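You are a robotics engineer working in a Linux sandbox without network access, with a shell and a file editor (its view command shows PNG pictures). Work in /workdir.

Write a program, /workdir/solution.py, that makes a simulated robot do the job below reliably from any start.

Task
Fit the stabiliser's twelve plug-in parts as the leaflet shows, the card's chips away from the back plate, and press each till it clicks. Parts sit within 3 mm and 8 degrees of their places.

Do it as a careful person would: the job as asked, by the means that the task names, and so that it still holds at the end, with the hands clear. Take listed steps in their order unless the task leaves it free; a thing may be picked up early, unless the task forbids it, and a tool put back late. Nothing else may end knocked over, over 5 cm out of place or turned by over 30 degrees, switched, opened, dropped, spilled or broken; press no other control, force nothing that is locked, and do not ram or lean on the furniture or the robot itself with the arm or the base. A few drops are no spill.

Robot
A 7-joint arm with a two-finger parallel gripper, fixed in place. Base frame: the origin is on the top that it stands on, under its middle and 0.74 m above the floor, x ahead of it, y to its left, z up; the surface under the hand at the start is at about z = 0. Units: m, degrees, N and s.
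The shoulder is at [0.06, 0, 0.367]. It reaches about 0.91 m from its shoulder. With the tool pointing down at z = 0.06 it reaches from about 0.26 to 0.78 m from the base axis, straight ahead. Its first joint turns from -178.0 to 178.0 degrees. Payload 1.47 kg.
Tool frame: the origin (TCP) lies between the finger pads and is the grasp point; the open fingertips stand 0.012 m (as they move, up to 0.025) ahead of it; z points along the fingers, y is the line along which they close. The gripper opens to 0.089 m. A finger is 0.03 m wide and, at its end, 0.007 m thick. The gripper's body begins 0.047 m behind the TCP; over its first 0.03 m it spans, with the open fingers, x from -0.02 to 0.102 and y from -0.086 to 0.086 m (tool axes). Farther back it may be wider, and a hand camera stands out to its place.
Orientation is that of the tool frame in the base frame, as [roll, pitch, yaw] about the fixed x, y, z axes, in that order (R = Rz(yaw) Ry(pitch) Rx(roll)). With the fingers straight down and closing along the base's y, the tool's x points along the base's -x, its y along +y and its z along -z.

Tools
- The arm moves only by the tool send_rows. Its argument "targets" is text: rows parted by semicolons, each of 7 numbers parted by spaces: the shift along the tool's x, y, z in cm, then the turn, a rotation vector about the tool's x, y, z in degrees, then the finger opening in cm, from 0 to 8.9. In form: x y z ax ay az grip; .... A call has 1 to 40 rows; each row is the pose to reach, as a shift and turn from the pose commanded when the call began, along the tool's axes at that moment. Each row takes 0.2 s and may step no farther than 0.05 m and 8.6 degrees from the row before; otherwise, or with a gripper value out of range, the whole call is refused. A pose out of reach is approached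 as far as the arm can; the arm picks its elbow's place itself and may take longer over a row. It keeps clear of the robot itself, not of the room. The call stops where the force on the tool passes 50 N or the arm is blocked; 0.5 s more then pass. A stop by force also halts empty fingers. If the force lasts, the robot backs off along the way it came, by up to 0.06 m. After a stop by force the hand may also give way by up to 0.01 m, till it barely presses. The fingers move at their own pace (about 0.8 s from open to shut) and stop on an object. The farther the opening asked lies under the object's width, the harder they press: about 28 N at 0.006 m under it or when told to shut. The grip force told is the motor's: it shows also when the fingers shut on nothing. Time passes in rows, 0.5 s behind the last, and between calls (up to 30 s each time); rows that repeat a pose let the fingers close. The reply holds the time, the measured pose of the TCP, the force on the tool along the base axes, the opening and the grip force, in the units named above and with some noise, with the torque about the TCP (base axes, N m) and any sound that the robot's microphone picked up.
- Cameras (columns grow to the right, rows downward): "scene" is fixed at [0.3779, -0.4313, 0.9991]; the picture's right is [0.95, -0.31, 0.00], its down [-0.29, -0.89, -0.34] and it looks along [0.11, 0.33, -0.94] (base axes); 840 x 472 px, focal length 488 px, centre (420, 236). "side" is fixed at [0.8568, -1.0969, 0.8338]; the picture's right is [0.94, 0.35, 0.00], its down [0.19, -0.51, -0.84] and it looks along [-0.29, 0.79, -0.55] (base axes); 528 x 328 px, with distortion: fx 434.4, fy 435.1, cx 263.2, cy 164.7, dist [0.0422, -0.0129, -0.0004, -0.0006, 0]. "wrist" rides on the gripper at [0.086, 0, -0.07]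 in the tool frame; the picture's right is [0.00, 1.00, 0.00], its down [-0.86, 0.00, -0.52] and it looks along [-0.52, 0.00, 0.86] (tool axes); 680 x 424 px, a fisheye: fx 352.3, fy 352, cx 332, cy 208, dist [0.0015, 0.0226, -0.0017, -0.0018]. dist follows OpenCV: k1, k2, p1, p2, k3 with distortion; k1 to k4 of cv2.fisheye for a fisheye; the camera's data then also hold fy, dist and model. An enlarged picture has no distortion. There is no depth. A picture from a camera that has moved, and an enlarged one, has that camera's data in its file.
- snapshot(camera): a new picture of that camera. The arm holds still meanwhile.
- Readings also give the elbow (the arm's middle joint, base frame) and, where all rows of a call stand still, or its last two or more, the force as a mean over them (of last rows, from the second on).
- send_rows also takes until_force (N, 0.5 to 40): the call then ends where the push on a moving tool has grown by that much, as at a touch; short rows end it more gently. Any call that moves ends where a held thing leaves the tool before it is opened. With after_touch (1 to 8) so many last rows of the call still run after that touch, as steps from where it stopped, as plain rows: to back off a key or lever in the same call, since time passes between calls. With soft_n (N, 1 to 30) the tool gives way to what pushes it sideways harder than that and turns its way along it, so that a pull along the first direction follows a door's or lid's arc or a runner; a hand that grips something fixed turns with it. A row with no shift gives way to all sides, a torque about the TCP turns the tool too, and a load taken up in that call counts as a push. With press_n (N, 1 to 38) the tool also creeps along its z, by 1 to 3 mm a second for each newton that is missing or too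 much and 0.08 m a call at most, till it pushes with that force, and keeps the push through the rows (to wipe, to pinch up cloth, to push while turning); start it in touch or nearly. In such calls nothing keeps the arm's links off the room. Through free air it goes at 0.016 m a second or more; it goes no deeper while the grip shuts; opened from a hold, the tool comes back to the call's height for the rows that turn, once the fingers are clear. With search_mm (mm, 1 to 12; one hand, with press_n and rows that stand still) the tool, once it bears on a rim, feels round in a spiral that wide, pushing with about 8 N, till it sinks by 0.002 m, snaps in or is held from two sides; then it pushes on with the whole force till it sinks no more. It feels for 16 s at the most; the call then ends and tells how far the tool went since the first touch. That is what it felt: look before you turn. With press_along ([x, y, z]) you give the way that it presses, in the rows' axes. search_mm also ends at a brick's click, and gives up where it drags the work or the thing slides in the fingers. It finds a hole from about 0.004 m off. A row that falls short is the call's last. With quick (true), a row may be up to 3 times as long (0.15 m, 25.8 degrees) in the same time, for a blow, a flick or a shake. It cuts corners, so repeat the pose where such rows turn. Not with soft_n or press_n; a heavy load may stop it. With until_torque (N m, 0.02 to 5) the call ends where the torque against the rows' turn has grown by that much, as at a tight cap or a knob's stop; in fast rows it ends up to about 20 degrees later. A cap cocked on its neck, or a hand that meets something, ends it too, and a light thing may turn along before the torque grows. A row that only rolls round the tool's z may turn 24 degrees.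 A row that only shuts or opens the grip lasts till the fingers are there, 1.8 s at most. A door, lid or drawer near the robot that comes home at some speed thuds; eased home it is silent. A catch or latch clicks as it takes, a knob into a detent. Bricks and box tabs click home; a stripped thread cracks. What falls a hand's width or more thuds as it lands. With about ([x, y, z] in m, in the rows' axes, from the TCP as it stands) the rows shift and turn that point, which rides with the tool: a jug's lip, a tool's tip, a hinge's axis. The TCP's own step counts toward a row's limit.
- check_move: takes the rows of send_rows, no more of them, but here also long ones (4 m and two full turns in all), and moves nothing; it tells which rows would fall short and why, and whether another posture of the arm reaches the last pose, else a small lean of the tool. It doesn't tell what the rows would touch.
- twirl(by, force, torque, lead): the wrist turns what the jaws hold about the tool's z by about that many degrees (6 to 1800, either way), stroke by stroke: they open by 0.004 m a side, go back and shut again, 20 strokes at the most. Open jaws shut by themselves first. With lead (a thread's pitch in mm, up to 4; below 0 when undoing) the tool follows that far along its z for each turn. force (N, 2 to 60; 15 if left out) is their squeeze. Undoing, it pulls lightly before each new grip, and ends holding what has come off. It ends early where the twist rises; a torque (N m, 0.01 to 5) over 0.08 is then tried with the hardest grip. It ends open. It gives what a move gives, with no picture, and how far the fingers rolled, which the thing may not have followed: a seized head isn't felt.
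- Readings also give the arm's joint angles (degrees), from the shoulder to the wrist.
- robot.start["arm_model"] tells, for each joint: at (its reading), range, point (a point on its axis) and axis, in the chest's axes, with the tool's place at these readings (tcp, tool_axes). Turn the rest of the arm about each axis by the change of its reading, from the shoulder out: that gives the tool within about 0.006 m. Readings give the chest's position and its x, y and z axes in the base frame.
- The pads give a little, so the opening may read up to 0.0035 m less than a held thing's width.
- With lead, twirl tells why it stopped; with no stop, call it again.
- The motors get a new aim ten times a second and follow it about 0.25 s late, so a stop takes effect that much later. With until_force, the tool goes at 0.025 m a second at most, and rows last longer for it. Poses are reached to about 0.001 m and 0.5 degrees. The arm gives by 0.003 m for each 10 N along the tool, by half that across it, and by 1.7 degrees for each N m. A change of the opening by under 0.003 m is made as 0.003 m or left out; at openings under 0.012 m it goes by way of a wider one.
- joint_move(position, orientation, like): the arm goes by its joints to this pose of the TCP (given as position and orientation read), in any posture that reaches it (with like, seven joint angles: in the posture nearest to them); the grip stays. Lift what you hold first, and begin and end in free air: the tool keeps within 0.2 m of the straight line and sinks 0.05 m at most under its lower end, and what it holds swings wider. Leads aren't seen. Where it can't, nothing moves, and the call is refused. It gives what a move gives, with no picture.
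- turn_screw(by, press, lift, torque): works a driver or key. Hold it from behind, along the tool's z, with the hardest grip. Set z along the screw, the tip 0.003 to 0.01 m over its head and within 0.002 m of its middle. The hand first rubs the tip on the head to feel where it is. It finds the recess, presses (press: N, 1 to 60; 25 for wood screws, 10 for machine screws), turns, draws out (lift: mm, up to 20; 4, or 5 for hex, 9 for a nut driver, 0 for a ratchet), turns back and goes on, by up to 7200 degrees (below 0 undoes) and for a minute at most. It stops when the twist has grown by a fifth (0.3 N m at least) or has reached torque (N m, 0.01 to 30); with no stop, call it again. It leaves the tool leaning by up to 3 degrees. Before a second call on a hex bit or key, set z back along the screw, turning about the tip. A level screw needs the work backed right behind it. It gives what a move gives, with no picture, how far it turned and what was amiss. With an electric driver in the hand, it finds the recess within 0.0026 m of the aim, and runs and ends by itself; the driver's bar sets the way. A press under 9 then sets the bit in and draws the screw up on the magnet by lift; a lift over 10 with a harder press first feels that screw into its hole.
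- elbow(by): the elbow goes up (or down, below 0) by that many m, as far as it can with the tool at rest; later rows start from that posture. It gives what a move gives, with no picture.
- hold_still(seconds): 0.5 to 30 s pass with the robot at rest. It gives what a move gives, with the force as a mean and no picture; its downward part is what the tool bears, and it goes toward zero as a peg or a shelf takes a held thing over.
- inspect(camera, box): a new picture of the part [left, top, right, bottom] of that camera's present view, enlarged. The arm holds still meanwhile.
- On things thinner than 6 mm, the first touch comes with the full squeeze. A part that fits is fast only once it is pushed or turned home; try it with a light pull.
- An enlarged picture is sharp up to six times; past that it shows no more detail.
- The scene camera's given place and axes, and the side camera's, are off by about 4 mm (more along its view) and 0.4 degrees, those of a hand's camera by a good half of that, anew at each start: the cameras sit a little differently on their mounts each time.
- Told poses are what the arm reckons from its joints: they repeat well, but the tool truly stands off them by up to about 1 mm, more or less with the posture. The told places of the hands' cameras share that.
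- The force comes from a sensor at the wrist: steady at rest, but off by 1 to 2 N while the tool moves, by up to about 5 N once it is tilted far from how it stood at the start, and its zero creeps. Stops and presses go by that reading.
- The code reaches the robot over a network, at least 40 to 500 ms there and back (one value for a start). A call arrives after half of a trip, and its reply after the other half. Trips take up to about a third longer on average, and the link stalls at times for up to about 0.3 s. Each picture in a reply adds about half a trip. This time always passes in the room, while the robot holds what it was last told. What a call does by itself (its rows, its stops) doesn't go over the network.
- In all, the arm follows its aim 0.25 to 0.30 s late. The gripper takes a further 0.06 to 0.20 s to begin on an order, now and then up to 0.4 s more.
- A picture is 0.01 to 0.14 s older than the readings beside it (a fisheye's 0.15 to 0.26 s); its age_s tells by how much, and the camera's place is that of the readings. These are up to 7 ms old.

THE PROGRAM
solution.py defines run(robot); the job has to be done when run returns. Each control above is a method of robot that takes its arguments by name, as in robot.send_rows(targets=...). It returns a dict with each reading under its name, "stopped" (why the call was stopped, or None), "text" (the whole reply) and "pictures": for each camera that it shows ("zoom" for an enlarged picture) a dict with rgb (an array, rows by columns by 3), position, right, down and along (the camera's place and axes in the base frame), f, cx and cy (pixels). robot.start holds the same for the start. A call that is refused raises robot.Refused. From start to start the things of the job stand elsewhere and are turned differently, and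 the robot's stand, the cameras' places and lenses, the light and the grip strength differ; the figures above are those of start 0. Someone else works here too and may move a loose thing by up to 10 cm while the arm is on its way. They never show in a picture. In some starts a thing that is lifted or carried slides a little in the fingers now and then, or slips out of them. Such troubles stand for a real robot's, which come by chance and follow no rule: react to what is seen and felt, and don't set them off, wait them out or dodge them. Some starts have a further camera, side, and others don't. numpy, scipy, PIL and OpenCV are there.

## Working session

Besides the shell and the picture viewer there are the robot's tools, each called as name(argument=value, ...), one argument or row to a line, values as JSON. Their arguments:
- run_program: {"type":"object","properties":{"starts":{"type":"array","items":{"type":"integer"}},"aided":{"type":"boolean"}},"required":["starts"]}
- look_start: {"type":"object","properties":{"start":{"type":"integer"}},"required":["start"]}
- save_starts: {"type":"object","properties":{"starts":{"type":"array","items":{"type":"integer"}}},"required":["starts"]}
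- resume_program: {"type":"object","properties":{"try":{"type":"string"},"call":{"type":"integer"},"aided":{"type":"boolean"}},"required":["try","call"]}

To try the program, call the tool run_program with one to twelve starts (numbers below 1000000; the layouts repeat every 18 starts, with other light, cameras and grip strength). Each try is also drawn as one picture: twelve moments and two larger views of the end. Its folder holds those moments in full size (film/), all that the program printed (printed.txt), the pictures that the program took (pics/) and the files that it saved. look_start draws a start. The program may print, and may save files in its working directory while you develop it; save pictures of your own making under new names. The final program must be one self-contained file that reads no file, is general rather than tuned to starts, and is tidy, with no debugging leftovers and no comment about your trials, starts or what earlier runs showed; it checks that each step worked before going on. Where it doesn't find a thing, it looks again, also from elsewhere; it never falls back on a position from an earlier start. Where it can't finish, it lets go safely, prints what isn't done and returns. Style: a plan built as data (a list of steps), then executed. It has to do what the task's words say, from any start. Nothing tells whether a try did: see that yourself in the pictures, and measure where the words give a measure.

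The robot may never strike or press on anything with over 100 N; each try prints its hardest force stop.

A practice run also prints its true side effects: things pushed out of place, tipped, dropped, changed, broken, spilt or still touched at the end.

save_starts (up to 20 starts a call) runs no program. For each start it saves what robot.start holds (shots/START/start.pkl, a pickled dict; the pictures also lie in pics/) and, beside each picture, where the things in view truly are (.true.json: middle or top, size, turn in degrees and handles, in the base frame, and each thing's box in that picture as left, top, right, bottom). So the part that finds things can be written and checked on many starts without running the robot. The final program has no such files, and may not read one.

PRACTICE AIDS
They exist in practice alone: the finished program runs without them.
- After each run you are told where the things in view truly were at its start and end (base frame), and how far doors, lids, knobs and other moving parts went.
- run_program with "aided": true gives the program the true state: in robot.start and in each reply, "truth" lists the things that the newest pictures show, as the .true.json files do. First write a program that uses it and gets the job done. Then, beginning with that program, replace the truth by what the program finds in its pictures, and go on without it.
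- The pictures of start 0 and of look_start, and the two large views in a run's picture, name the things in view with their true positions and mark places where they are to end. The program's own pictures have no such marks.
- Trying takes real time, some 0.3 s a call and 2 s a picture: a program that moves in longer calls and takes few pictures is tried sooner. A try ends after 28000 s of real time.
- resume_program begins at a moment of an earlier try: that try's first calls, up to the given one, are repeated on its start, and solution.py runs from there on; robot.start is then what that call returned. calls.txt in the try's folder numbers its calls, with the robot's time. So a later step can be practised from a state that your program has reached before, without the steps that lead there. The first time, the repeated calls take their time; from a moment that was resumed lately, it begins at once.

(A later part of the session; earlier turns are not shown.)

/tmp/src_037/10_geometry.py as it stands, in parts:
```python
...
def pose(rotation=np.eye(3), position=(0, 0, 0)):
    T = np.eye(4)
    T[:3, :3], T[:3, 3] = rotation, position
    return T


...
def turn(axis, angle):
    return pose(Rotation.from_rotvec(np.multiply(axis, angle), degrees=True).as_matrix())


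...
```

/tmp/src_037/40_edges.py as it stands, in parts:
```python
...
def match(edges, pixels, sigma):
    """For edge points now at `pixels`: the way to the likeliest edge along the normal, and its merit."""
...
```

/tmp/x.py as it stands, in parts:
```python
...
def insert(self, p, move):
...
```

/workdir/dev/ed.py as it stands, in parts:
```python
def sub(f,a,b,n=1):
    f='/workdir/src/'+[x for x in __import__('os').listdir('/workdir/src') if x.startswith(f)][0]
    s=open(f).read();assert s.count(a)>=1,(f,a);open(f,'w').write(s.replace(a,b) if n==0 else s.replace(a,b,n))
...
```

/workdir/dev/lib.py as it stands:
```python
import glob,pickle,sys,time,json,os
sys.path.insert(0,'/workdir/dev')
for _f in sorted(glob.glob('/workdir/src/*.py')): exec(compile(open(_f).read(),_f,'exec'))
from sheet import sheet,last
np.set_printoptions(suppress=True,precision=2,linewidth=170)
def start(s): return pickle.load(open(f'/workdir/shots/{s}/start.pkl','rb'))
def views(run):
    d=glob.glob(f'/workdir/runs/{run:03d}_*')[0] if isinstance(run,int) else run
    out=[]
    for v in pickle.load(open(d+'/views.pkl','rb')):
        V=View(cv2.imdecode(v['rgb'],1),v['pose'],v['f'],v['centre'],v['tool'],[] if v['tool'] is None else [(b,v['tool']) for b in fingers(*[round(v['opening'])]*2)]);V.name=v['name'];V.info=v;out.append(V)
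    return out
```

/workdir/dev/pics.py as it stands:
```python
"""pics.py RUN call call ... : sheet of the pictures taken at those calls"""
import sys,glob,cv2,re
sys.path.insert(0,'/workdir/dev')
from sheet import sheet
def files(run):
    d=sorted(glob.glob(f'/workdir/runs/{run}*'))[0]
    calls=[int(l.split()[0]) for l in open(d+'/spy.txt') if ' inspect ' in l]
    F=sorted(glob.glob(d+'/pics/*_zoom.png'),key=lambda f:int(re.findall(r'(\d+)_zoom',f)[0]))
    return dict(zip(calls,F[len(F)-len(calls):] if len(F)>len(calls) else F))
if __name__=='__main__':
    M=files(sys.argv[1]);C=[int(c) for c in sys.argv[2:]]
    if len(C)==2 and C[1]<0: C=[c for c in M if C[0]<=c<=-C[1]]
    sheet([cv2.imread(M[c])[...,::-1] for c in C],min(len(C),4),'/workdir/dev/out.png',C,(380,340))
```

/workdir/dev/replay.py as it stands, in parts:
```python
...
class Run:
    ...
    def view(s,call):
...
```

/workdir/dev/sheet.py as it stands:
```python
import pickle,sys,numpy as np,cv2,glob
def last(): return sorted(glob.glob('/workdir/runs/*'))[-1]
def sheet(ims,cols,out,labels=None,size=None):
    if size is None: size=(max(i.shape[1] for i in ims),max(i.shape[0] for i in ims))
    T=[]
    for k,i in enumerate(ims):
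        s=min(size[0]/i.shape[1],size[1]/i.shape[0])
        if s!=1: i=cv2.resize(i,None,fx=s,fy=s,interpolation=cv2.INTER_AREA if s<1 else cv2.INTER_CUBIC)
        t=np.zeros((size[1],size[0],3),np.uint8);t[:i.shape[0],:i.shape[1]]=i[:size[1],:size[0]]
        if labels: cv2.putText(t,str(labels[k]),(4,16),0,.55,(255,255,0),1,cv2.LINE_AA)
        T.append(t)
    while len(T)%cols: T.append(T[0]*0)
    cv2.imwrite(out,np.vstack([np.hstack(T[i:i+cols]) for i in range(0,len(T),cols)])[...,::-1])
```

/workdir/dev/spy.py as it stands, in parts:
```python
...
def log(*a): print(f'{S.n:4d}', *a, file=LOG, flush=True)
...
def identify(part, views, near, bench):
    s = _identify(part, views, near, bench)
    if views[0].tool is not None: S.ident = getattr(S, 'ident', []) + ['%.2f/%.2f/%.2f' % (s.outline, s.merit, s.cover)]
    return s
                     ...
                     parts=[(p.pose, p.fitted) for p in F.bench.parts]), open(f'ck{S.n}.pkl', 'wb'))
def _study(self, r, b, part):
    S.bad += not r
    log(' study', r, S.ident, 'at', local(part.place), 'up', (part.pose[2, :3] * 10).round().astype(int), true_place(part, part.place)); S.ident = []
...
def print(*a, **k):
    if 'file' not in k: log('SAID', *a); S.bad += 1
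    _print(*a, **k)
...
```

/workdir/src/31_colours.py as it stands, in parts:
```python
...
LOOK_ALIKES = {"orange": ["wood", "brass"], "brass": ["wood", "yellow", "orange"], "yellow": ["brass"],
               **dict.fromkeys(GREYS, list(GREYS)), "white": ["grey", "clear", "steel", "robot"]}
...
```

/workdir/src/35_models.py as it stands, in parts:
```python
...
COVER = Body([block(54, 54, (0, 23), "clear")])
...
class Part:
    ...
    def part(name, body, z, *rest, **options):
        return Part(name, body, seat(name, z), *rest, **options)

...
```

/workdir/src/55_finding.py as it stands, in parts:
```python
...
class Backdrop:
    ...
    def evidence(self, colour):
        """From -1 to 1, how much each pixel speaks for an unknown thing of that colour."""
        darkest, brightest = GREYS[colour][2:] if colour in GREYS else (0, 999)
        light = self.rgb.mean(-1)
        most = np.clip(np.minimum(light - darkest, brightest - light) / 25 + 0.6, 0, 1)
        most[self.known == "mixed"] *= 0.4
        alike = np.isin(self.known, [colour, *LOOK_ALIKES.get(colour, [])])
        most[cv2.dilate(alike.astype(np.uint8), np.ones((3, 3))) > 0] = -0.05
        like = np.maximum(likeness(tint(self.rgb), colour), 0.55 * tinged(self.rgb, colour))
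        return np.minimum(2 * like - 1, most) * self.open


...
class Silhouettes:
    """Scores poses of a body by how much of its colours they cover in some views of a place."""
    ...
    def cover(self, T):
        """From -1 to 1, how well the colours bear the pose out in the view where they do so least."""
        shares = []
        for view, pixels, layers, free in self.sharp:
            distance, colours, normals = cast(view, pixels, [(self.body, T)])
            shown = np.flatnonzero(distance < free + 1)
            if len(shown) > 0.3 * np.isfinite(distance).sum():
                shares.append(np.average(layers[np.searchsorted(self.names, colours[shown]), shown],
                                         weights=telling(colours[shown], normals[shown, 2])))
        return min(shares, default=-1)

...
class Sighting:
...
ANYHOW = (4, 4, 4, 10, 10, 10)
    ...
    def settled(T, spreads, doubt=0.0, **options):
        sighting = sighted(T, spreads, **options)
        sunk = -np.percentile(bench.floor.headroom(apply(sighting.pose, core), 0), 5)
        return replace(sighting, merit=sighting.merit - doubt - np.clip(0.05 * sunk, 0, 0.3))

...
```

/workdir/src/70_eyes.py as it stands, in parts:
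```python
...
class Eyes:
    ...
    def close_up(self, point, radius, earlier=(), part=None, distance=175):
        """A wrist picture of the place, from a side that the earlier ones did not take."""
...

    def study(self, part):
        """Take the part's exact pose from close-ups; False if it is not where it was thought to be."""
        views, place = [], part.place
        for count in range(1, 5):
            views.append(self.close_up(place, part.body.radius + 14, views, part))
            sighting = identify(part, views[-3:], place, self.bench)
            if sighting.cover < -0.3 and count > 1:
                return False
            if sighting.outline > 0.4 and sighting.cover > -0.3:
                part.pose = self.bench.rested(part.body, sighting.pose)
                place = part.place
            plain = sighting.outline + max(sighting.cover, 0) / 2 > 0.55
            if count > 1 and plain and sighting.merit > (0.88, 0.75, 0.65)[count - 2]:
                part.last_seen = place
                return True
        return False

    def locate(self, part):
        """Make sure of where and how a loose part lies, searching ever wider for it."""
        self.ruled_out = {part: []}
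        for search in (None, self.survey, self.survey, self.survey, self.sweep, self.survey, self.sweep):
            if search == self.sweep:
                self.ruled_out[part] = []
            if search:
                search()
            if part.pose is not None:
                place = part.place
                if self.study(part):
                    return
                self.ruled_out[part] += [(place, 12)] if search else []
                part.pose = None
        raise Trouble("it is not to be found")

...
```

```bash
cd /workdir && dev/show.sh 040_start2 | cut -c1-600; grep -n "GREEN LINK" runs/040_start2/log.txt | head -20; awk '/GREEN LINK/{f=1} /GREY LINK/{f=0} f' runs/040_start2/log.txt | cut -c1-220
```

```text
== 040_start2
 survey
41 blue relay: (43 swing off) UP6.5 SE0.2 snap
94 orange relay: UP6.4 F F SE0.2 snap
149 black relay: UP8.9 SE0.2 <189 drop> survey SE0.4 p p p snap p p
232 rear fuse: SE5.1 <250 drop> survey UP13.7 (280 flip astray) F SE4.4 snap
320 front fuse: SE5.4 <340 drop> survey (354 swing off) UP9.6 <369 the fingers did not close on it> UP9.9 SE4.4 p p p p tip snap p p p p
440 fuse cover: SE2.5 p snap p
471 control card: SE1.3 p snap p
502 green link block: UP12.3 F (530 study no) survey (545 study no) survey SE3.0 <577 the fingers did not close on it> SE3.2 <601 the fingers did not close on it> survey (618 study no) survey (633 study no) survey LY18.6 <674 the fingers did not close on it> survey (703 study no)
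706 grey link block: UP12.2 SE0.1 p snap p
760 trimmer cap: SE1.3 p snap p
794 heat sink: UP10.5 SE1.0 <836 drop> survey SE1.3 snap
876 pilot lamp: UP8.5 F SE1.4 p snap p <939 All twelve parts are fitted.>
939 end: 1100
155: 502 GREEN LINK BLOCK real 640
162: 524 GREEN LINK BLOCK real 663
171: 579 GREEN LINK BLOCK real 741
177: 612 GREEN LINK BLOCK real 780
187: 688 GREEN LINK BLOCK real 878
 502 GREEN LINK BLOCK real 640
 508  study True ['0.94/1.08/0.98', '0.82/0.96/0.92'] at [210.2 -20.2  17.5] up [ 0 10  0] truth-est [-0.1 -0.5  0.5]
 508  move upright cost 12.3 w 22 10 16 lean 45 -38 tip [-0.  -5.7  9.3]
 509  flip ok [ 38.  42. -14.  95.  36.  42.  91.] -> [ 41.  46.  -6. 124.  16. -35.   2.] [ 53.  48. -22. 125.   2. -34.  23.]
 511  glance 0.95 [ 0.4 -0.5 -0.1]
 518  picked 22.4 27N
 522  release; at [ 126.2 -218.   -22.3] [-0.1  0.2 -0.3]
 524 GREEN LINK BLOCK real 663
 530  study False ['0.83/1.01/0.44', '0.80/0.99/-0.39'] at [ 121.5 -290.3   11.4] up [ 0  0 10] truth-est [-0.1 -0.1  0.5]
 539  survey; missing []
 545  study False ['0.85/1.04/0.55', '0.79/0.97/-0.39'] at [ 121.5 -290.7   11.4] up [ 0  0 10] truth-est [-0.   0.2  0.5]
 554  survey; missing []
 569  study True ['0.68/0.51/-0.01', '0.60/0.61/-0.20', '0.56/0.62/-0.21', '0.56/0.73/0.01'] at [153.8 176.7  37.6] up [ 0  0 10] truth-est [ -31.2 -467.2  -25.6]
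 569  move seat cost 3.0 w 22 16 16 lean -3 0 tip [ 0. 12. 15.]
 573  glance 0.55 [ 1.  -0.8  0. ]
 577 SAID green link block: the fingers did not close on it
 579 GREEN LINK BLOCK real 741
 590  study True ['0.55/0.71/0.16', '0.64/0.74/0.05', '0.65/0.83/-0.00'] at [156.  181.3  45.2] up [ 0  0 10] truth-est [ -33.4 -471.9  -33.2]
 590  move seat cost 3.2 w 22 16 16 lean 6 5 tip [-0.  -7.8 17.7]
 595  glance 0.58 [-0.1 -0.1  0. ]
 601 SAID green link block: the fingers did not close on it
 612  survey; missing []
 612 GREEN LINK BLOCK real 780
 618  study False ['0.86/1.04/0.55', '0.86/1.04/-0.39'] at [ 121.7 -290.7   11.4] up [ 0  0 10] truth-est [-0.2  0.2  0.5]
 627  survey; missing []
 633  study False ['0.87/1.05/0.53', '0.86/1.04/-0.39'] at [ 121.8 -290.3   11.4] up [ 0  0 10] truth-est [-0.4 -0.1  0.5]
 642  survey; missing []
 660  study True ['0.45/0.57/-0.46', '0.73/0.49/0.37', '0.68/0.52/0.21', '0.55/0.68/0.10'] at [152.5 175.5  44.6] up [ -1  -1 -10] truth-est [ -29.9 -466.   -32.6]
 660  move lying cost 18.6 w 13 6 16 lean -25 60 tip [ 8.9 -0.  15.5]
 669  glance 0.50 [-0.1  0.3 -0. ]
 674 SAID green link block: the fingers did not close on it
 688  survey; missing []
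 688 GREEN LINK BLOCK real 878
 703  study False ['0.70/0.75/-0.19', '0.54/0.67/-0.27', '0.52/0.65/-0.27', '0.57/0.59/0.04'] at [157.3 183.5  46.9] up [-10   1  -1] truth-est [ -34.6 -474.1  -34.9]
 704 GAVE UP
```

```bash
cd /workdir && awk '/REAR FUSE/{f=1} /FUSE COVER/{f=0} f' runs/040_start10/log.txt | cut -c1-200; cat dev/o1.py
```

```text
 376 REAR FUSE real 559
 382  study True ['0.69/1.31/0.88', '0.69/1.33/0.83'] at [-254.7  -31.7   22.9] up [ 0  0 10] truth-est [-0.1 -0.3  0.1]
 382  move seat cost 5.2 w 37.8 16 16 lean 1 0 tip [-0.  0.  1.]
 385  glance 0.71 [ 0.2  0.3 -0.1]
 392  picked 37.9 28N
 392  DROP [-94.9 -45.   59.6]
 396 SAID rear fuse: drop
 398 REAR FUSE real 581
 407  survey; missing []
 421  study False ['0.40/0.95/-0.28', '0.46/0.83/0.05', '0.44/0.85/-0.03', '0.45/1.06/-0.46'] at [-67.9 -59.7  29.5] up [ 0  0 10] truth-est [-36.   15.6   4.4]
 430  survey; missing []
 444  study False ['0.56/0.82/0.21', '0.47/0.75/0.21', '0.41/0.72/0.17', '0.41/0.76/0.08'] at [-297.   117.9   15.9] up [ 0  0 10] truth-est [ 112.2 -149.9    7.2]
 453  survey; missing []
 461  study False ['0.42/0.70/0.63', '0.36/1.01/-0.31'] at [-77.5 -61.7  45.9] up [-10   0   0] truth-est [-26.4  17.6 -12. ]
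 488  sweep; missing []
 494  study False ['0.34/0.64/-0.00', '0.30/0.61/-1.00', '0.29/0.43/0.37', '0.00/0.04/-1.00', '0.42/0.59/0.40', '0.80/1.40/-0.08', '0.35/0.79/-0.94', '0.33/0.63/0.00', '0.59/0.90/-0.01', '0.38/1.03/-0
 504  survey; missing []
 507  swing True [  8.   3.  30. 148.   2.  27. -53.] -> [ 24.   3.  15. 148.   4.  27. -55.]
 518  study False ['0.28/0.53/0.64', '0.41/1.00/-0.26', '0.39/0.97/-0.28', '0.45/0.89/-0.22'] at [-71.5 -48.9  35.9] up [ 0  0 10] truth-est [-32.3   4.8  -1.9]
 545  sweep; missing []
 551  study False ['0.33/0.78/-0.28', '0.31/0.64/-1.00', '0.29/0.48/0.38', '0.00/0.04/-1.00', '0.33/0.50/0.40', '0.80/1.41/-0.07', '0.34/0.86/-0.97', '0.41/0.71/0.01', '0.43/0.81/0.01', '0.62/0.92/0.4
 551 SAID rear fuse: it is not to be found
 552 GAVE UP
 554 FRONT FUSE real 773
 560  study True ['0.70/1.41/0.87', '0.70/1.42/0.87'] at [-184.8  -31.8   22.9] up [ 0  0 10] truth-est [ 0.  -0.2  0.1]
 560  move seat cost 4.8 w 37.8 16 16 lean 0 0 tip [-0.  0.  1.]
 564  glance 0.89 [ 0.2  0.7 -0.1]
 570  picked 37.9 28N
 570  DROP [-134.9  -50.    44.2]
 574 SAID front fuse: drop
 576 FRONT FUSE real 794
 585  survey; missing []
 597  study True ['0.36/0.65/0.09', '0.41/0.82/0.01', '0.63/1.13/0.22'] at [-103.9  -43.6   35.2] up [ 7  6 -4] truth-est [ 0.  -0.5 -1.2]
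 597  move upright cost 6.6 w 10.2 16 16 lean 41 0 tip [ 0.  0. -2.]
 600  glance 0.54 [ 0.5 -0.  -0. ]
 606  picked 9.9 28N
 610  release; at [ 111.7 -177.8  -31. ] [ 0.3  0.2 -0.5]
 612 FRONT FUSE real 844
 618  study True ['0.54/1.07/0.83', '0.60/1.11/0.80'] at [  40.3 -251.4    4.9] up [ 0  0 10] truth-est [-0.3  0.2 -0.1]
 618  move seat cost 4.5 w 37.8 16 16 lean 0 0 tip [ 0. -0. -1.]
 621  glance 0.65 [ 0.4  0.4 -0.1]
 628  picked 37.9 28N
 632  in hand [ 0.2 -0.   0.1] truth-est [-0.4  0.4 -1.6]
 633  socket [-0.  -0.1 -0.3  0.  -0.  -0. ]
 636    *  F=[0.0, -0.1, 0.1] w=37.9/28.4 snap sank [-0.0009, -0.0001, -0.0032]
 636  release; off seat [-0.2 -0.5  1.2] [ 0.  -0.1  0.1]
 640  seated True 0.70 [-0.7  0.6 -1.6 -0.  -0.3 -0. ] truth-est [-0.3 -0.2  0.3]
from pics import *
ims=[];tags=[]
for run,a,b in eval(sys.argv[1]):
    M=files(run);C=[c for c in M if a<c<=b][-2:]
    ims+=[cv2.imread(M[c])[...,::-1] for c in C];tags+=[f'{run[4:]} {c}' for c in C]
sheet(ims,4,'/workdir/dev/out.png',tags,(380,340))
```

```bash
cd /workdir/dev && python3 o1.py "[('040_start2',524,530),('040_start2',612,618),('040_start2',502,508),('040_start2',554,569)]"; cat ../src/31_colours.py; cat s2.py; cat replay.py
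```

```text
# --------------------------------------------------------------------------- colours

HUES = {    # hue, its spread, and the weakest and strongest tint that count as the colour
    "blue": (183, 12, 0.35, 1.6), "orange": (1, 7, 0.56, 1.8), "red": (-27, 7, 0.45, 1.9),
    "yellow": (25, 5, 0.65, 1.9), "brass": (20, 7, 0.5, 1.8), "green": (105, 24, 0.33, 1.1),
    "mat": (95, 28, 0.08, 0.22), "wood": (8, 9, 0.2, 0.62),
}
GREYS = {   # least and most warmth, least and most brightness
    "black": (-0.06, 0.1, 0, 85), "grey": (-0.09, 0.06, 80, 999), "white": (-0.06, 0.09, 80, 999),
    "clear": (-0.08, 0.14, 80, 999), "steel": (-0.07, 0.07, 0, 999), "robot": (-0.07, 0.07, 0, 999),
}
LOOK_ALIKES = {"orange": ["wood", "brass"], "brass": ["wood", "yellow", "orange"], "yellow": ["brass"],
               **dict.fromkeys(GREYS, list(GREYS)), "white": ["grey", "clear", "steel", "robot"]}
MAT_COLOUR = np.array([87, 100, 88])
WOOD_TINT = np.array([0.27, 0.04])


def tint(rgb):
    """Warmth and greenness, which stay the same in light and shade."""
    r, g, b = np.moveaxis(np.log(np.asarray(rgb, np.float32) + 4), -1, 0)
    return np.stack([(r - b) / 2 ** .5, (2 * g - r - b) / 6 ** .5], -1)


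def likeness(tints, colour):
    """From 0 to 1, how much the tints look like the named colour."""
    if colour in GREYS:
        coolest, warmest = GREYS[colour][:2]
        off = np.square((tints - np.clip(tints, (coolest, -0.05), (warmest, 0.055))) / 0.02).sum(-1)
    else:
        hue, spread, weakest, strongest = HUES[colour]
        strength = np.linalg.norm(tints, axis=-1)
        nearest = np.clip(strength, weakest, strongest)
        off = ((strength - nearest) / (0.2 * nearest + 0.01)) ** 2 + (wrap(heading(tints) - hue) / spread) ** 2
    return np.exp(-off / 2)


def tinged(rgb, colour):
    """From 0 to 1, how much the pixels look like that colour on a face that mirrors the wooden table."""
    shares = (0.5, 1.0) if colour == "black" else (0.35,) if colour in GREYS else (0.6,)
    like = np.max([likeness(tint(rgb) - share * WOOD_TINT, colour) for share in shares], 0)
    return like * np.clip((70 - rgb.mean(-1)) / 20, 0, 1) if colour == "black" else like
"""s2.py RUN c0 c1 NAME x y z : identify in the wrist views between two calls, near a chassis place"""
from replay import *
np.set_printoptions(suppress=True,precision=1,linewidth=200)
def show(items):
    ims=[];tags=[]
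    for run,c0,c1,name,near in items:
        R=Run(run);b=R.bench(c1);p=part_of(b,name);p.pose=None
        C=[c for c in R.M if c0<c<=c1 and 'wrist' in R.lines[c]][:2];V=[R.view(c) for c in C]
        s=identify(p,V,b.at(*near),b)
        print(run,C,name,'%.2f/%.2f/%.2f'%(s.outline,s.merit,s.cover),apply(inv(b.chassis)@s.pose,p.body.middle),(s.pose[2,:3]*10).round(),flush=True)
        for v,c in zip(V,C): ims.append(overlay(v,p.body,s.pose));tags.append(f'{run[4:]} {c}')
    sheet(ims,4,'/workdir/dev/out.png',tags,(400,330))
if __name__=='__main__':
    show(eval(sys.argv[1]))
from lib import *
from pics import files
import re
class Run:
    def __init__(s,run):
        s.d=sorted(glob.glob(f'/workdir/runs/{run}*'))[0];s.M=files(run)
        s.cks=sorted(int(re.findall(r'ck(\d+)',f)[0]) for f in glob.glob(s.d+'/ck*.pkl'))
        s.lines={int(l.split()[0]):l for l in open(s.d+'/spy.txt')}
    def ck(s,call):
        c=[k for k in s.cks if k<call];return pickle.load(open(f'{s.d}/ck{c[-1] if c else s.cks[0]}.pkl','rb'))
    def bench(s,call):
        c=s.ck(call);b=Bench(leaflet_parts())
        for p,(T,f) in zip(b.parts,c['parts']): p.pose,p.fitted=T,f
        b.set_chassis(c['chassis']);return b
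    def arm(s):
        a=object.__new__(Arm);a.__dict__.update(s.ck(0)['arm']);return a
    def view(s,call):
        c=s.ck(call);f=s.M[call];j=json.load(open(f[:-3]+'json'));cam='wrist' if 'wrist' in s.lines[call] else 'scene'
        told=camera_pose(j);v=View(balanced(cv2.imread(f)[...,::-1],c['gains'][cam]),told@c['err'][cam],j['f'],np.array([j['cx'],j['cy']]))
        if cam=='wrist':
            k=call
            while ' w=' not in s.lines.get(k,' w=89/'): k-=1
            w=round(float(re.findall(r' w=([-\d.]+)/',s.lines.get(k,' w=89/'))[0]))
            v.tool=told@inv(c["told"]);k2=call
            while " p=[" not in s.lines[k2]: k2-=1
            v.tool[:3,3]=[float(x) for x in re.findall(r" p=\[([^\]]*)\]",s.lines[k2])[0].split()];v.pose=v.tool@c["told"]@c["err"]["wrist"];v.robot=[(b,v.tool) for b in fingers(w,w)]
        return v
def overlay(v,body,T,things=()):
    im=np.clip(v.rgb,0,255).astype('u1').copy();e=visible_edges(v,body,T,things,.5)
    for p,k in zip(e.pixels,e.kinds): cv2.circle(im,tuple(map(int,p)),1,((255,0,255),(0,255,255),(255,255,0))[k],-1)
    return im
def part_of(b,name): return [p for p in b.parts if p.name==name][0]
```

View /workdir/dev/out.png

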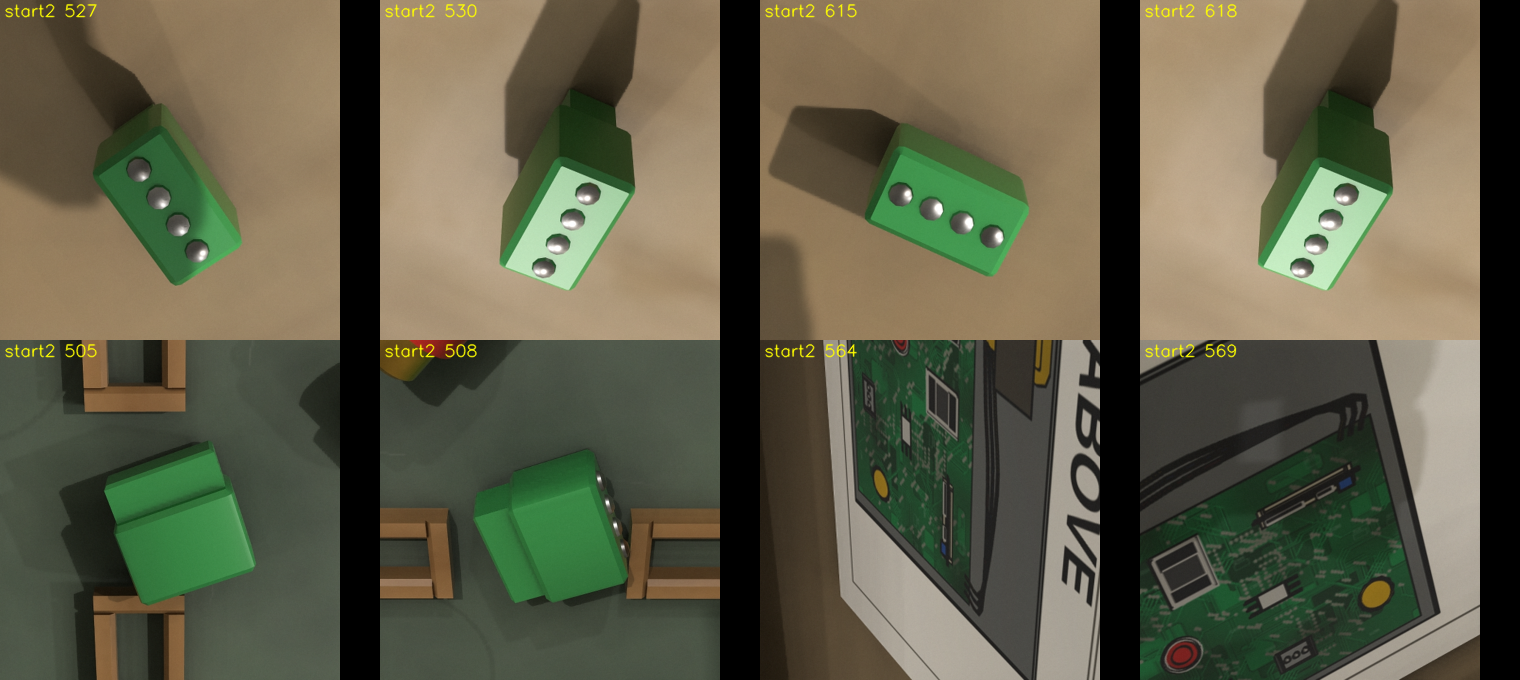

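```bash
cd /workdir && cat > dev/c3.py <<'E'
import glob,re,sys,collections
rows=[]
for d in sorted(glob.glob('/workdir/runs/03[4-9]*')+glob.glob('/workdir/runs/04*')):
    name=None
    try: L=open(d+'/log.txt').read().split('\n')
    except: continue
    for l in L:
        m=re.match(r'\s*(\d+) ([A-Z ]+) real',l)
        if m: name=m.group(2).lower();c0=int(m.group(1))
        m=re.match(r"\s*(\d+)\s+study (True|False) \[(.*?)\] at \[(.*?)\] up \[(.*?)\](.*)",l)
        if m:
            v=[tuple(map(float,x.split('/'))) for x in re.findall(r"'([^']*)'",m.group(3))]
            if not v or len(v[-1])<3: continue
            t=re.findall(r'\[(.*?)\]',m.group(6));err=max(abs(float(x)) for x in t[0].split()) if t else None
            rows.append((d.split('/')[-1],c0,int(m.group(1)),name,m.group(2),v,m.group(4),m.group(5),err))
print(len(rows))
for r in rows:
    if r[5][-1][2]<0.15 and (r[4]=='True' or (r[8] is not None and r[8]<3)): print(r[0][:12],r[1],r[2],r[3],r[4],len(r[5]),r[5][-1],r[6],r[7],r[8])
E
python3 dev/c3.py | cut -c1-150; cat src/32_solids.py | sed -n 75,115p; cat dev/r2.py
```

```text
1114
034_start37 305 311 control card True 2 (0.82, 1.11, 0.01) 190.   54.7  33.8  0  1 10 None
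034_start47 124 130 orange relay True 2 (0.93, 1.11, -0.02)   40.1 -289.5   19.1  0  0 10 None
035_start50 597 603 pilot lamp True 2 (0.9, 1.1, 0.14)   81.2 -290.4   11.9  0  0 10 None
035_start62 293 299 control card True 2 (0.85, 1.14, -0.01) 189.9  54.7  33.8  0  0 10 None
035_start62 350 356 green link block True 2 (0.9, 1.1, -0.19)    0.3 -250.2   11.1  0  0 10 None
036_start108 328 334 control card True 2 (0.77, 1.06, -0.12) 189.3  56.6  33.8  0  1 10 None
036_start111 336 342 control card True 2 (0.93, 1.21, 0.14) 190.6  53.6  34.1  0  0 10 None
036_start112 381 387 green link block True 2 (0.89, 1.08, -0.11)    0.4 -250.    11.2  0  0 10 None
036_start117 148 155 orange relay True 2 (0.9, 1.1, -0.04)   -0.1 -290.2   18.7  0  0 10 None
037_start1 544 567 front fuse True 4 (0.38, 0.67, 0.09) -301.2  117.1   16.4  0  0 10 239.5
037_start1 579 615 front fuse True 4 (0.37, 0.67, 0.09) -298.3  116.7   14.7  0  0 10 237.3
037_start1 621 657 front fuse True 4 (0.42, 0.7, 0.11) -295.7  117.    16.4  0  0 10 235.7
037_start1 668 706 front fuse True 4 (0.39, 0.65, 0.09) -300.6  116.8   16.4  0  0 10 238.9
037_start1 873 879 control card True 2 (0.76, 0.92, 0.09) -184.3  -32.    24.1  0 10  2 0.6
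037_start10 272 296 rear fuse True 4 (0.42, 0.77, 0.09) -297.3  117.8   16.2  0  0 10 149.7
037_start10 306 318 rear fuse True 4 (0.42, 0.78, 0.05) -295.4  116.5   16.2  0  0 10 148.4
037_start10 339 371 rear fuse True 4 (0.46, 0.81, 0.07) -297.2  117.5   16.2  0  0 10 149.5
037_start10 638 647 fuse cover True 3 (0.52, 0.78, -0.07) -72.  -62.6  36.1  0  0 10 0.8
037_start10 656 669 fuse cover True 4 (0.54, 0.76, -0.04) -71.9 -62.1  36.3  0  0 10 2.0
037_start10 681 687 fuse cover True 2 (0.87, 1.07, -0.06) -71.7 -62.9  36.4  0  1 10 0.5
037_start10 710 716 control card True 2 (0.91, 1.19, 0.05) 190.5  54.2  34.   0  0 10 0.4
037_start5 372 378 control card True 2 (0.74, 1.02, 0.08) 189.3  55.6  33.8  0  1 10 0.9
037_start5 508 514 green link block True 2 (0.9, 1.09, 0.07)    0.  -249.9   11.1  0  0 10 1.4
037_start5 580 587 green link block True 2 (0.88, 1.07, 0.13)   -0.2 -249.8   11.1  0  0 10 1.3
037_start7 426 432 front fuse True 2 (0.69, 1.33, 0.04) -73.1 -72.6  37.2 -1  0 10 0.8
037_start9 594 600 control card True 2 (0.82, 1.1, -0.02) 189.8  54.4  33.8  0  0 10 0.7
039_start0 235 271 rear fuse True 2 (0.57, 1.03, -0.11) -71.8 -47.1  37.2  0  0 10 8.2
039_start0 428 434 fuse cover True 2 (0.89, 1.01, 0.1) -77.3 -58.9  49.   0 -1 10 1.0
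039_start0 482 494 fuse cover True 3 (0.76, 0.88, -0.07) -77.2 -56.3  49.  -1  0 10 1.0
039_start0 544 555 fuse cover True 3 (0.73, 0.78, -0.03) -77.6 -60.8  47.3  0  1 10 0.7
039_start0 600 630 fuse cover True 2 (0.67, 0.89, 0.03) -70.2 -62.9  41.7  0  0 10 3.3
039_start0 641 653 fuse cover True 4 (0.56, 0.78, 0.01) -70.2 -61.4  46.2  0  0 10 2.2
039_start10 476 482 control card True 2 (0.92, 1.2, 0.06) 190.5  54.1  34.   0  0 10 0.4
039_start13 267 284 front fuse True 2 (0.73, 0.95, 0.13) -47.4 -51.1  37.  -8  1 -5 3.5
039_start4 388 394 control card True 2 (0.72, 0.99, 0.14) 189.7  55.   33.8  0  0 10 0.4
039_start4 465 471 green link block True 2 (0.82, 1.01, -0.1)    0.  -250.3   11.   0  0 10 1.0
039_start7 293 328 rear fuse True 2 (0.86, 1.5, -0.09) -254.7  -31.4   22.9  0  0 10 0.9
039_start7 330 336 rear fuse True 2 (0.92, 1.59, -0.08) -254.9  -31.5   22.9  0  0 10 0.9
039_start7 347 355 rear fuse True 2 (0.71, 1.39, -0.09) -254.7  -31.3   22.9  0  0 10 0.9
039_start7 367 375 rear fuse True 2 (0.66, 1.32, -0.09) -254.6  -31.7   22.9  0  0 10 1.2
039_start7 387 395 rear fuse True 2 (0.9, 1.57, -0.09) -254.7  -31.4   22.9  0  0 10 1.0
039_start9 254 275 black relay True 3 (0.63, 0.77, 0.09)  18.7 -44.9  37.1  0 10  0 0.8
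039_start9 362 378 rear fuse True 2 (0.62, 1.05, -0.06) -72.3 -46.9  36.9  0  0 10 4.2
039_start9 388 394 rear fuse True 2 (0.64, 1.06, 0.05) -76.  -46.2  38.7  -1 -10  -1 0.9
039_start9 520 526 control card True 2 (0.94, 1.23, 0.03) 190.6  54.   34.2  0  0 10 1.1
040_start0 517 523 control card True 2 (0.82, 1.12, 0.12) 189.8  54.5  33.8  0  0 10 0.2
040_start10 673 679 control card True 2 (0.8, 1.09, 0.06) 190.6  54.5  34.   0  0 10 0.7
040_start2 471 477 control card True 2 (0.91, 1.19, -0.18) 190.8  53.6  33.9  0  0 10 0.5
040_start2 524 530 green link block False 2 (0.8, 0.99, -0.39)  121.5 -290.3   11.4  0  0 10 0.5
040_start2 524 545 green link block False 2 (0.79, 0.97, -0.39)  121.5 -290.7   11.4  0  0 10 0.5
040_start2 524 569 green link block True 4 (0.56, 0.73, 0.01) 153.8 176.7  37.6  0  0 10 467.2
040_start2 579 590 green link block True 3 (0.65, 0.83, -0.0) 156.  181.3  45.2  0  0 10 471.9
040_start2 612 618 green link block False 2 (0.86, 1.04, -0.39)  121.7 -290.7   11.4  0  0 10 0.5
040_start2 612 633 green link block False 2 (0.86, 1.04, -0.39)  121.8 -290.3   11.4  0  0 10 0.5
040_start2 612 660 green link block True 4 (0.55, 0.68, 0.1) 152.5 175.5  44.6  -1  -1 -10 466.0
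040_start5 390 396 control card True 2 (0.77, 1.06, 0.09) 189.   55.8  33.8  0  1 10 0.7
040_start5 758 774 heat sink True 2 (0.65, 1.25, 0.11)  36.4 -85.3  34.5 -1  0 10 2.3
040_start8 192 210 black relay True 3 (0.66, 0.84, 0.13)  10.3 -45.2  42.2  1  0 10 0.4
            for axis, sign in itertools.product(range(3), (-1, 1)):
                starts, way = np.take(grid, 0, axis).reshape(-1, 3), sign * np.eye(3)[axis]
                front = solid.planes[solid.planes[:, :3] @ way > 0.05]
                reach = -(starts @ front[:, :3].T + front[:, 3]) / (front[:, :3] @ way)
                points, normals = starts + reach.min(1)[:, None] * way, front[reach.argmin(1), :3]
                keep = (np.abs(normals).argmax(1) == axis) & (solid.depth(points) > -0.01)
                for other in self.solids:
                    keep &= other.depth(points + normals / 10) < 0
                areas = cell.prod() / cell[axis] / np.abs(normals[keep, axis])
                found.append((points[keep], normals[keep], np.full(keep.sum(), solid.colour, "U8"), areas))
        return [np.concatenate(column) for column in zip(*found)]

    def cast(self, eye, rays):
        """Distance along each ray to the body (inf: it misses), the solid and the normal met."""
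        slope = (rays @ self.planes[:, :3].T).astype(np.float32)
        slope[slope == 0] = 1e-9
        reach = -(self.planes[:, :3] @ eye + self.planes[:, 3]).astype(np.float32) / slope
        entering = np.where(slope < 0, reach, -np.inf)
        enter = np.maximum.reduceat(entering, self.first_plane, 1)
        leave = np.minimum.reduceat(np.where(slope > 0, reach, np.inf), self.first_plane, 1)
        enter[(enter > leave) | (enter < 0)] = np.inf
        distance = enter.min(1)
        return distance, enter.argmin(1), self.planes[(entering == distance[:, None]).argmax(1), :3]


def cast(view, pixels, things):
    """Distance, colour and normal of what the pixels show among (body, pose) pairs."""
    rays = view.rays(pixels)
    distance, colour = np.full(len(rays), np.inf), np.full(len(rays), "", dtype="U8")
    normal = np.zeros((len(rays), 3))
    for body, T in things:
        towards = apply(T, body.middle) - view.eye
        near = np.flatnonzero(np.linalg.norm(np.cross(rays, towards), axis=1) < body.radius)
        if len(near):
            d, solid, n = body.cast(apply(inv(T), view.eye), rays[near] @ T[:3, :3])
            first = d < distance[near]
            hit = near[first]
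            distance[hit], colour[hit] = d[first], body.colours[solid[first]]
            normal[hit] = n[first] @ T[:3, :3].T
    return distance, colour, normal

"""regression over all logged close-ups: r2.py K N out ; prints only doubtful ones"""
from replay import *
np.set_printoptions(suppress=True,precision=1,linewidth=200)
K,N=int(sys.argv[1]),int(sys.argv[2]);pats=sys.argv[3:];n=bad=0;T=0
for d in sorted(x for p in pats for x in glob.glob(f'/workdir/runs/{p}'))[K::N]:
    if not os.path.exists(d+'/spy.txt') or not glob.glob(d+'/ck*'): continue
    R=Run(os.path.basename(d));cur=None
    for l in open(d+'/log.txt'):
        m=re.match(r' *(\d+) ([A-Z ]+) real',l)
        if m: cur=m.group(2).lower();c0=int(m.group(1))
        if ' survey' in l or ' sweep' in l: c0=int(l.split()[0])
        if cur and ' study True' in l:
            c1=int(l.split()[0]);g=[np.array(x.split(),float) for x in re.findall(r'\[([-\d. ]*)\]',l)]
            b=R.bench(c1);p=part_of(b,cur);p.pose=None;near=apply(b.chassis,g[0])+(g[2] if len(g)>2 else 0)
            if len(g)>2 and np.linalg.norm(g[2])>30: continue
            C=[c for c in R.M if c0<c<=c1 and 'wrist' in R.lines[c]][:2];V=[R.view(c) for c in C];t=time.time()
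            s=identify(p,V,near+[1,-1,0],b);T+=time.time()-t;n+=1;err=apply(s.pose,p.body.middle)-near
            up=s.pose[2,:3]*10;same=np.abs(np.abs(up)-np.abs(g[1])).max()<2.5 and (abs(up[2]-g[1][2])<3)
            if p.axis is not None: same=abs(up[p.axis]-g[1][p.axis])<2.5 or p.axis==0 and abs(up[0]+g[1][0])<2.5
            if np.linalg.norm(err)>3 or not same or s.merit<.88 or s.outline+max(s.cover,0)/2<.55:
                bad+=1;print(os.path.basename(d),C,cur,'%.2f/%.2f/%.2f'%(s.outline,s.merit,s.cover),up.round().astype(int),g[1].astype(int),'err',err,'was',re.findall(r"'([^']*)'",l)[-1],flush=True)
print('n',n,'doubtful',bad,'time',T/n)
```

```bash
cd /workdir/dev && python3 o1.py "[('040_start2',471,477),('036_start108',328,334),('035_start62',350,356),('034_start47',124,130),('036_start117',148,155),('035_start50',597,603)]"
```

```text
(no output)
```

View /workdir/dev/out.png

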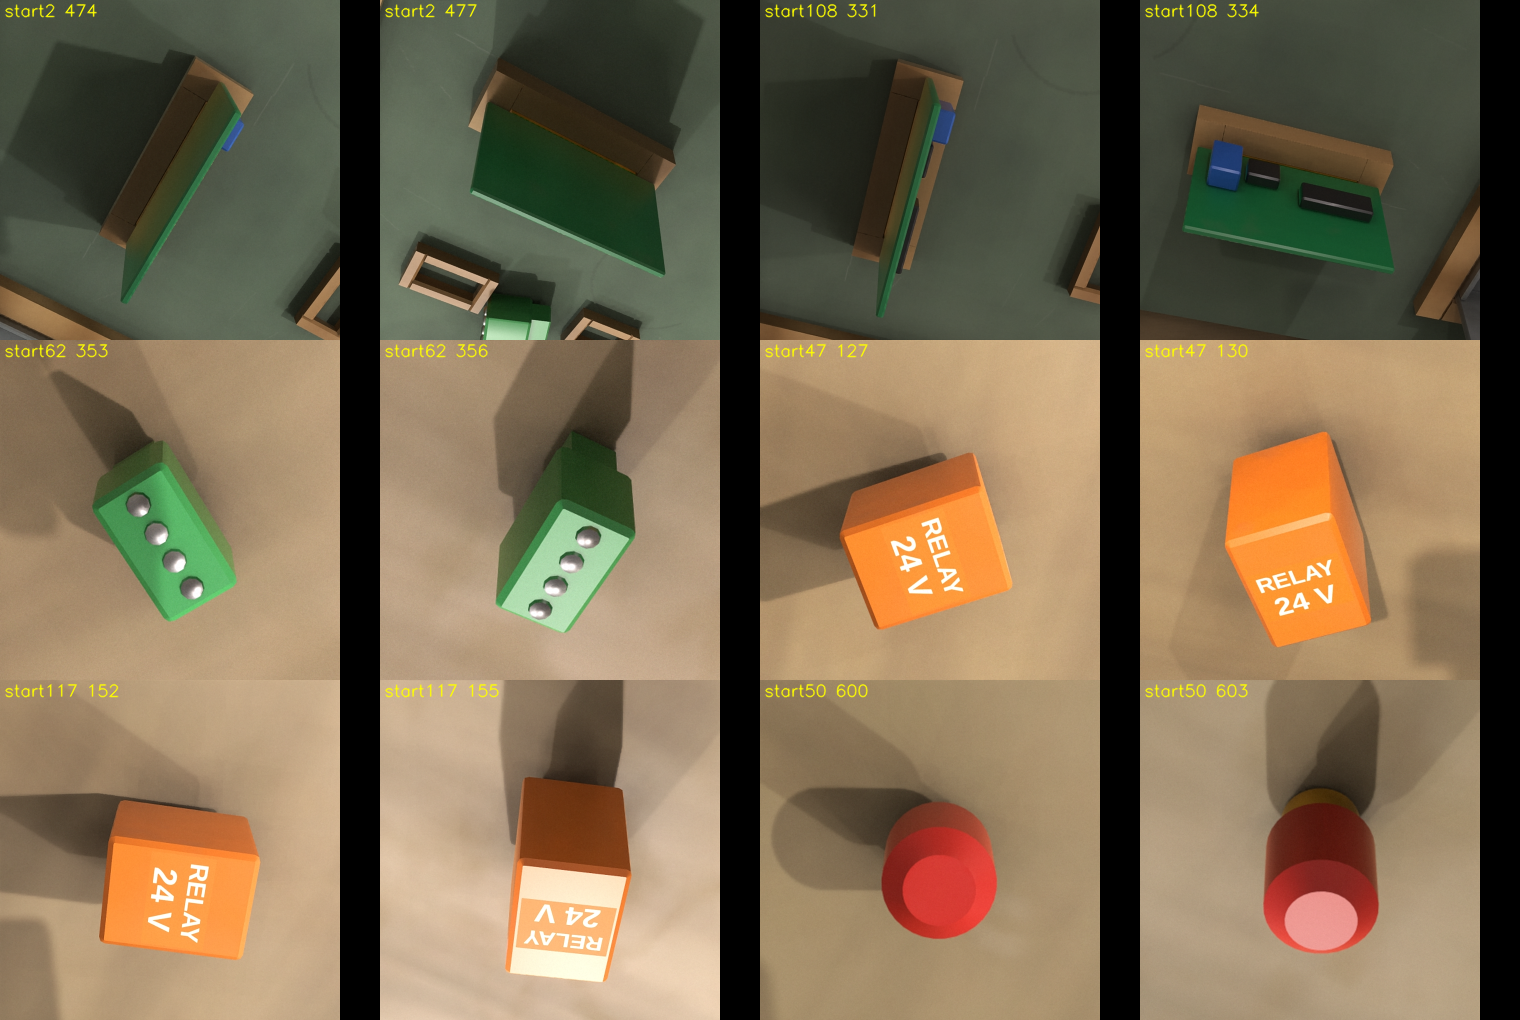

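```bash
cd /workdir && grep -n '"mixed"' src/*.py; grep -n 'cover' src/*.py | grep -v 'fuse cover' | cut -c1-170; grep -h "survey; missing" runs/03[4-9]*/log.txt runs/04*/log.txt | awk '$1<60' | cut -c6- | sort | uniq -c; cat dev/ed.py
```

```text
src/35_models.py:45:WIRES = Body([block((-38, 108), (28, 58), (20, 40), "mixed")])
src/35_models.py:53:                      "mixed")])
src/35_models.py:55:LABEL = Body([block((-325, -277), (102, 132), (MAT, MAT + 0.1), "mixed")])
src/55_finding.py:21:        most[self.known == "mixed"] *= 0.4
src/50_room.py:6:    """Points that cover the faces and edges of a body."""
src/55_finding.py:53:    """Scores poses of a body by how much of its colours they cover in some views of a place."""
src/55_finding.py:72:    def covered(self, poses):
src/55_finding.py:84:    def cover(self, T):
src/55_finding.py:96:        """Each pose moved, about and along the given ones of the six axes, to cover the most."""
src/55_finding.py:102:            gains = self.covered(trials.reshape(-1, 4, 4)).reshape(len(poses), -1)
src/55_finding.py:129:    cover: float = 0.0      # the share of its silhouette that has its colours
src/55_finding.py:153:        return replace(sighting, cover=silhouettes.cover(sighting.pose))
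src/55_finding.py:161:        return max(sightings, key=lambda s: s.merit + s.cover / 2)
src/55_finding.py:175:        gains = silhouettes.covered(poses)
src/55_finding.py:215:        choice = settled(max((choice.pose, choice.pose @ turn(Z, 180)), key=silhouettes.cover), ANYHOW)
src/70_eyes.py:160:            return sighting.outline + sighting.merit / 4 + sighting.cover - np.clip(strayed / 300 - 0.2, 0, 0.5)
src/70_eyes.py:164:            if part.pose is not None and self.cover(part, views) < 0.1:
src/70_eyes.py:175:            found = [s for s in (sight(part, place) for place in places) if s.outline > 0.4 and s.cover > -0.3]
src/70_eyes.py:181:    def cover(self, part, views):
src/70_eyes.py:184:        return max((Silhouettes(part.body, [view], part.place, things).cover(part.pose)
src/70_eyes.py:193:            if sighting.cover < -0.3 and count > 1:
src/70_eyes.py:195:            if sighting.outline > 0.4 and sighting.cover > -0.3:
src/70_eyes.py:198:            plain = sighting.outline + max(sighting.cover, 0) / 2 > 0.55
src/70_eyes.py:225:        cover = Silhouettes(part.body, [view], part.place, things).cover(sighting.pose)
src/70_eyes.py:227:        if sighting.outline < 0.4 or cover < -0.3 or distance > 3.5 or angle > 6:
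src/70_eyes.py:267:        """The fitted parts that are no longer to be seen in their seats; the cover hides the fuses."""
     40  survey; missing []
def sub(f,a,b,n=1):
    f='/workdir/src/'+[x for x in __import__('os').listdir('/workdir/src') if x.startswith(f)][0]
    s=open(f).read();assert s.count(a)>=1,(f,a);open(f,'w').write(s.replace(a,b) if n==0 else s.replace(a,b,n))
def between(f,a,b,new):
    f='/workdir/src/'+[x for x in __import__('os').listdir('/workdir/src') if x.startswith(f)][0]
    s=open(f).read();i=s.index(a);j=s.index(b,i) if b else len(s);open(f,'w').write(s[:i]+new+s[j:])
```

```bash
cd /workdir && cp -r src /tmp/src_040 && python3 - <<'E'
import sys;sys.path.insert(0,'/workdir/dev')
from ed import *
sub('55','''    def cover(self, T):
        """From -1 to 1, how well the colours bear the pose out in the view where they do so least."""''','''    def covers(self, T):
        """From -1 to 1, how well the colours in each view that shows it bear the pose out."""''')
sub('55','        return min(shares, default=-1)','        return shares or [-1]')
sub('55','''    cover: float = 0.0      # the share of its silhouette that has its colours
''','''    covers: tuple = (0,)    # how well the colours in each view bear it out

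    @property
    def cover(self):
        """The worst view decides, unless the outline is clear: glare may have spoilt that view."""
        return np.mean(self.covers) if self.outline > 0.7 else min(self.covers)
''')
sub('55','cover=silhouettes.cover(sighting.pose))','covers=silhouettes.covers(sighting.pose))')
sub('55','''        choice = settled(max((choice.pose, choice.pose @ turn(Z, 180)), key=silhouettes.cover), ANYHOW)
    if body is COVER and choice.pose[2, 2] < -0.3:      # it looks the same either way up, and is too flat to turn over
''','''        faces = (choice.pose, choice.pose @ turn(Z, 180))
        choice = settled(max(faces, key=lambda T: np.mean(silhouettes.covers(T))), ANYHOW)
    if body is COVER and choice.pose[2, 2] < -0.3:      # it looks the same either way up, and is too flat to tip over
''')
sub('55','[colour, *LOOK_ALIKES.get(colour, [])]','[colour, "print", *LOOK_ALIKES.get(colour, [])]')
sub('35','''                      "mixed")])''','''                      "print")])''')
sub('70','things).cover(part.pose)','things).covers(part.pose)[0]')
sub('70','''        cover = Silhouettes(part.body, [view], part.place, things).cover(sighting.pose)
''','''        cover, = Silhouettes(part.body, [view], part.place, things).covers(sighting.pose)
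''')
sub('70','if sighting.outline < 0.4 or cover < -0.3 or distance','if sighting.outline < (0.4 if cover > -0.3 else 0.7) or distance')
sub('70','''    def study(self, part):
        """Take the part's exact pose from close-ups; False if it is not where it was thought to be."""
        views, place = [], part.place
        for count in range(1, 5):
            views.append(self.close_up(place, part.body.radius + 14, views, part))
            sighting = identify(part, views[-3:], place, self.bench)
''','''    def study(self, part, views):
        """Take the part's exact pose from close-ups, added to the views; False if it is not there."""
        place = part.place
        for count in range(1, 5):
            views.append(self.close_up(place, part.body.radius + 14, views, part))
            sighting = identify(part, views[-min(count, 3):], place, self.bench)
''')
sub('70','''        self.ruled_out = {part: []}
''','''        self.ruled_out, views = {part: []}, []
''')
sub('70','''                if self.study(part):
                    return
''','''                if self.study(part, views):
                    return
                del views[:-2]
''')
E
sed -i 's/def _study(self, r, b, part):/def _study(self, r, b, part, *a):/' dev/spy.py; grep -n "import\|cat\|exec" dev/lib.py; cd dev; timeout 500 python3 -u s2.py "[('040_start2',524,530,'green link block',(121,-290,11)),('040_start2',471,477,'control card',(190,54,34)),('036_start117',148,155,'orange relay',(0,-290,19)),('036_start117',148,155,'black relay',(0,-290,19)),('040_start2',524,530,'grey link block',(121,-290,11)),('040_start2',554,569,'green link block',(154,177,38))]"
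```

```text
1:import glob,pickle,sys,time,json,os
3:for _f in sorted(glob.glob('/workdir/src/*.py')): exec(compile(open(_f).read(),_f,'exec'))
4:from sheet import sheet,last
040_start2 [527, 530] green link block 0.53/0.63/-0.48 [ 120.2 -290.9   11.4] [  0.  -0. -10.]
040_start2 [474, 477] control card 0.91/1.19/0.22 [190.8  53.6  33.9] [-0.  0. 10.]
036_start117 [152, 155] orange relay 0.90/1.10/0.15 [  -0.1 -290.2   18.9] [-0. -0. 10.]
036_start117 [152, 155] black relay 0.30/0.39/-0.91 [  -0.6 -290.1   24.1] [ -0.   0. -10.]
040_start2 [527, 530] grey link block 0.35/0.42/-0.82 [ 119.7 -292.5    7.3] [-10.   0.  -0.]
040_start2 [557, 561] green link block 0.49/0.62/-0.50 [145.2 189.2  65.5] [-10.  -1.  -0.]
```

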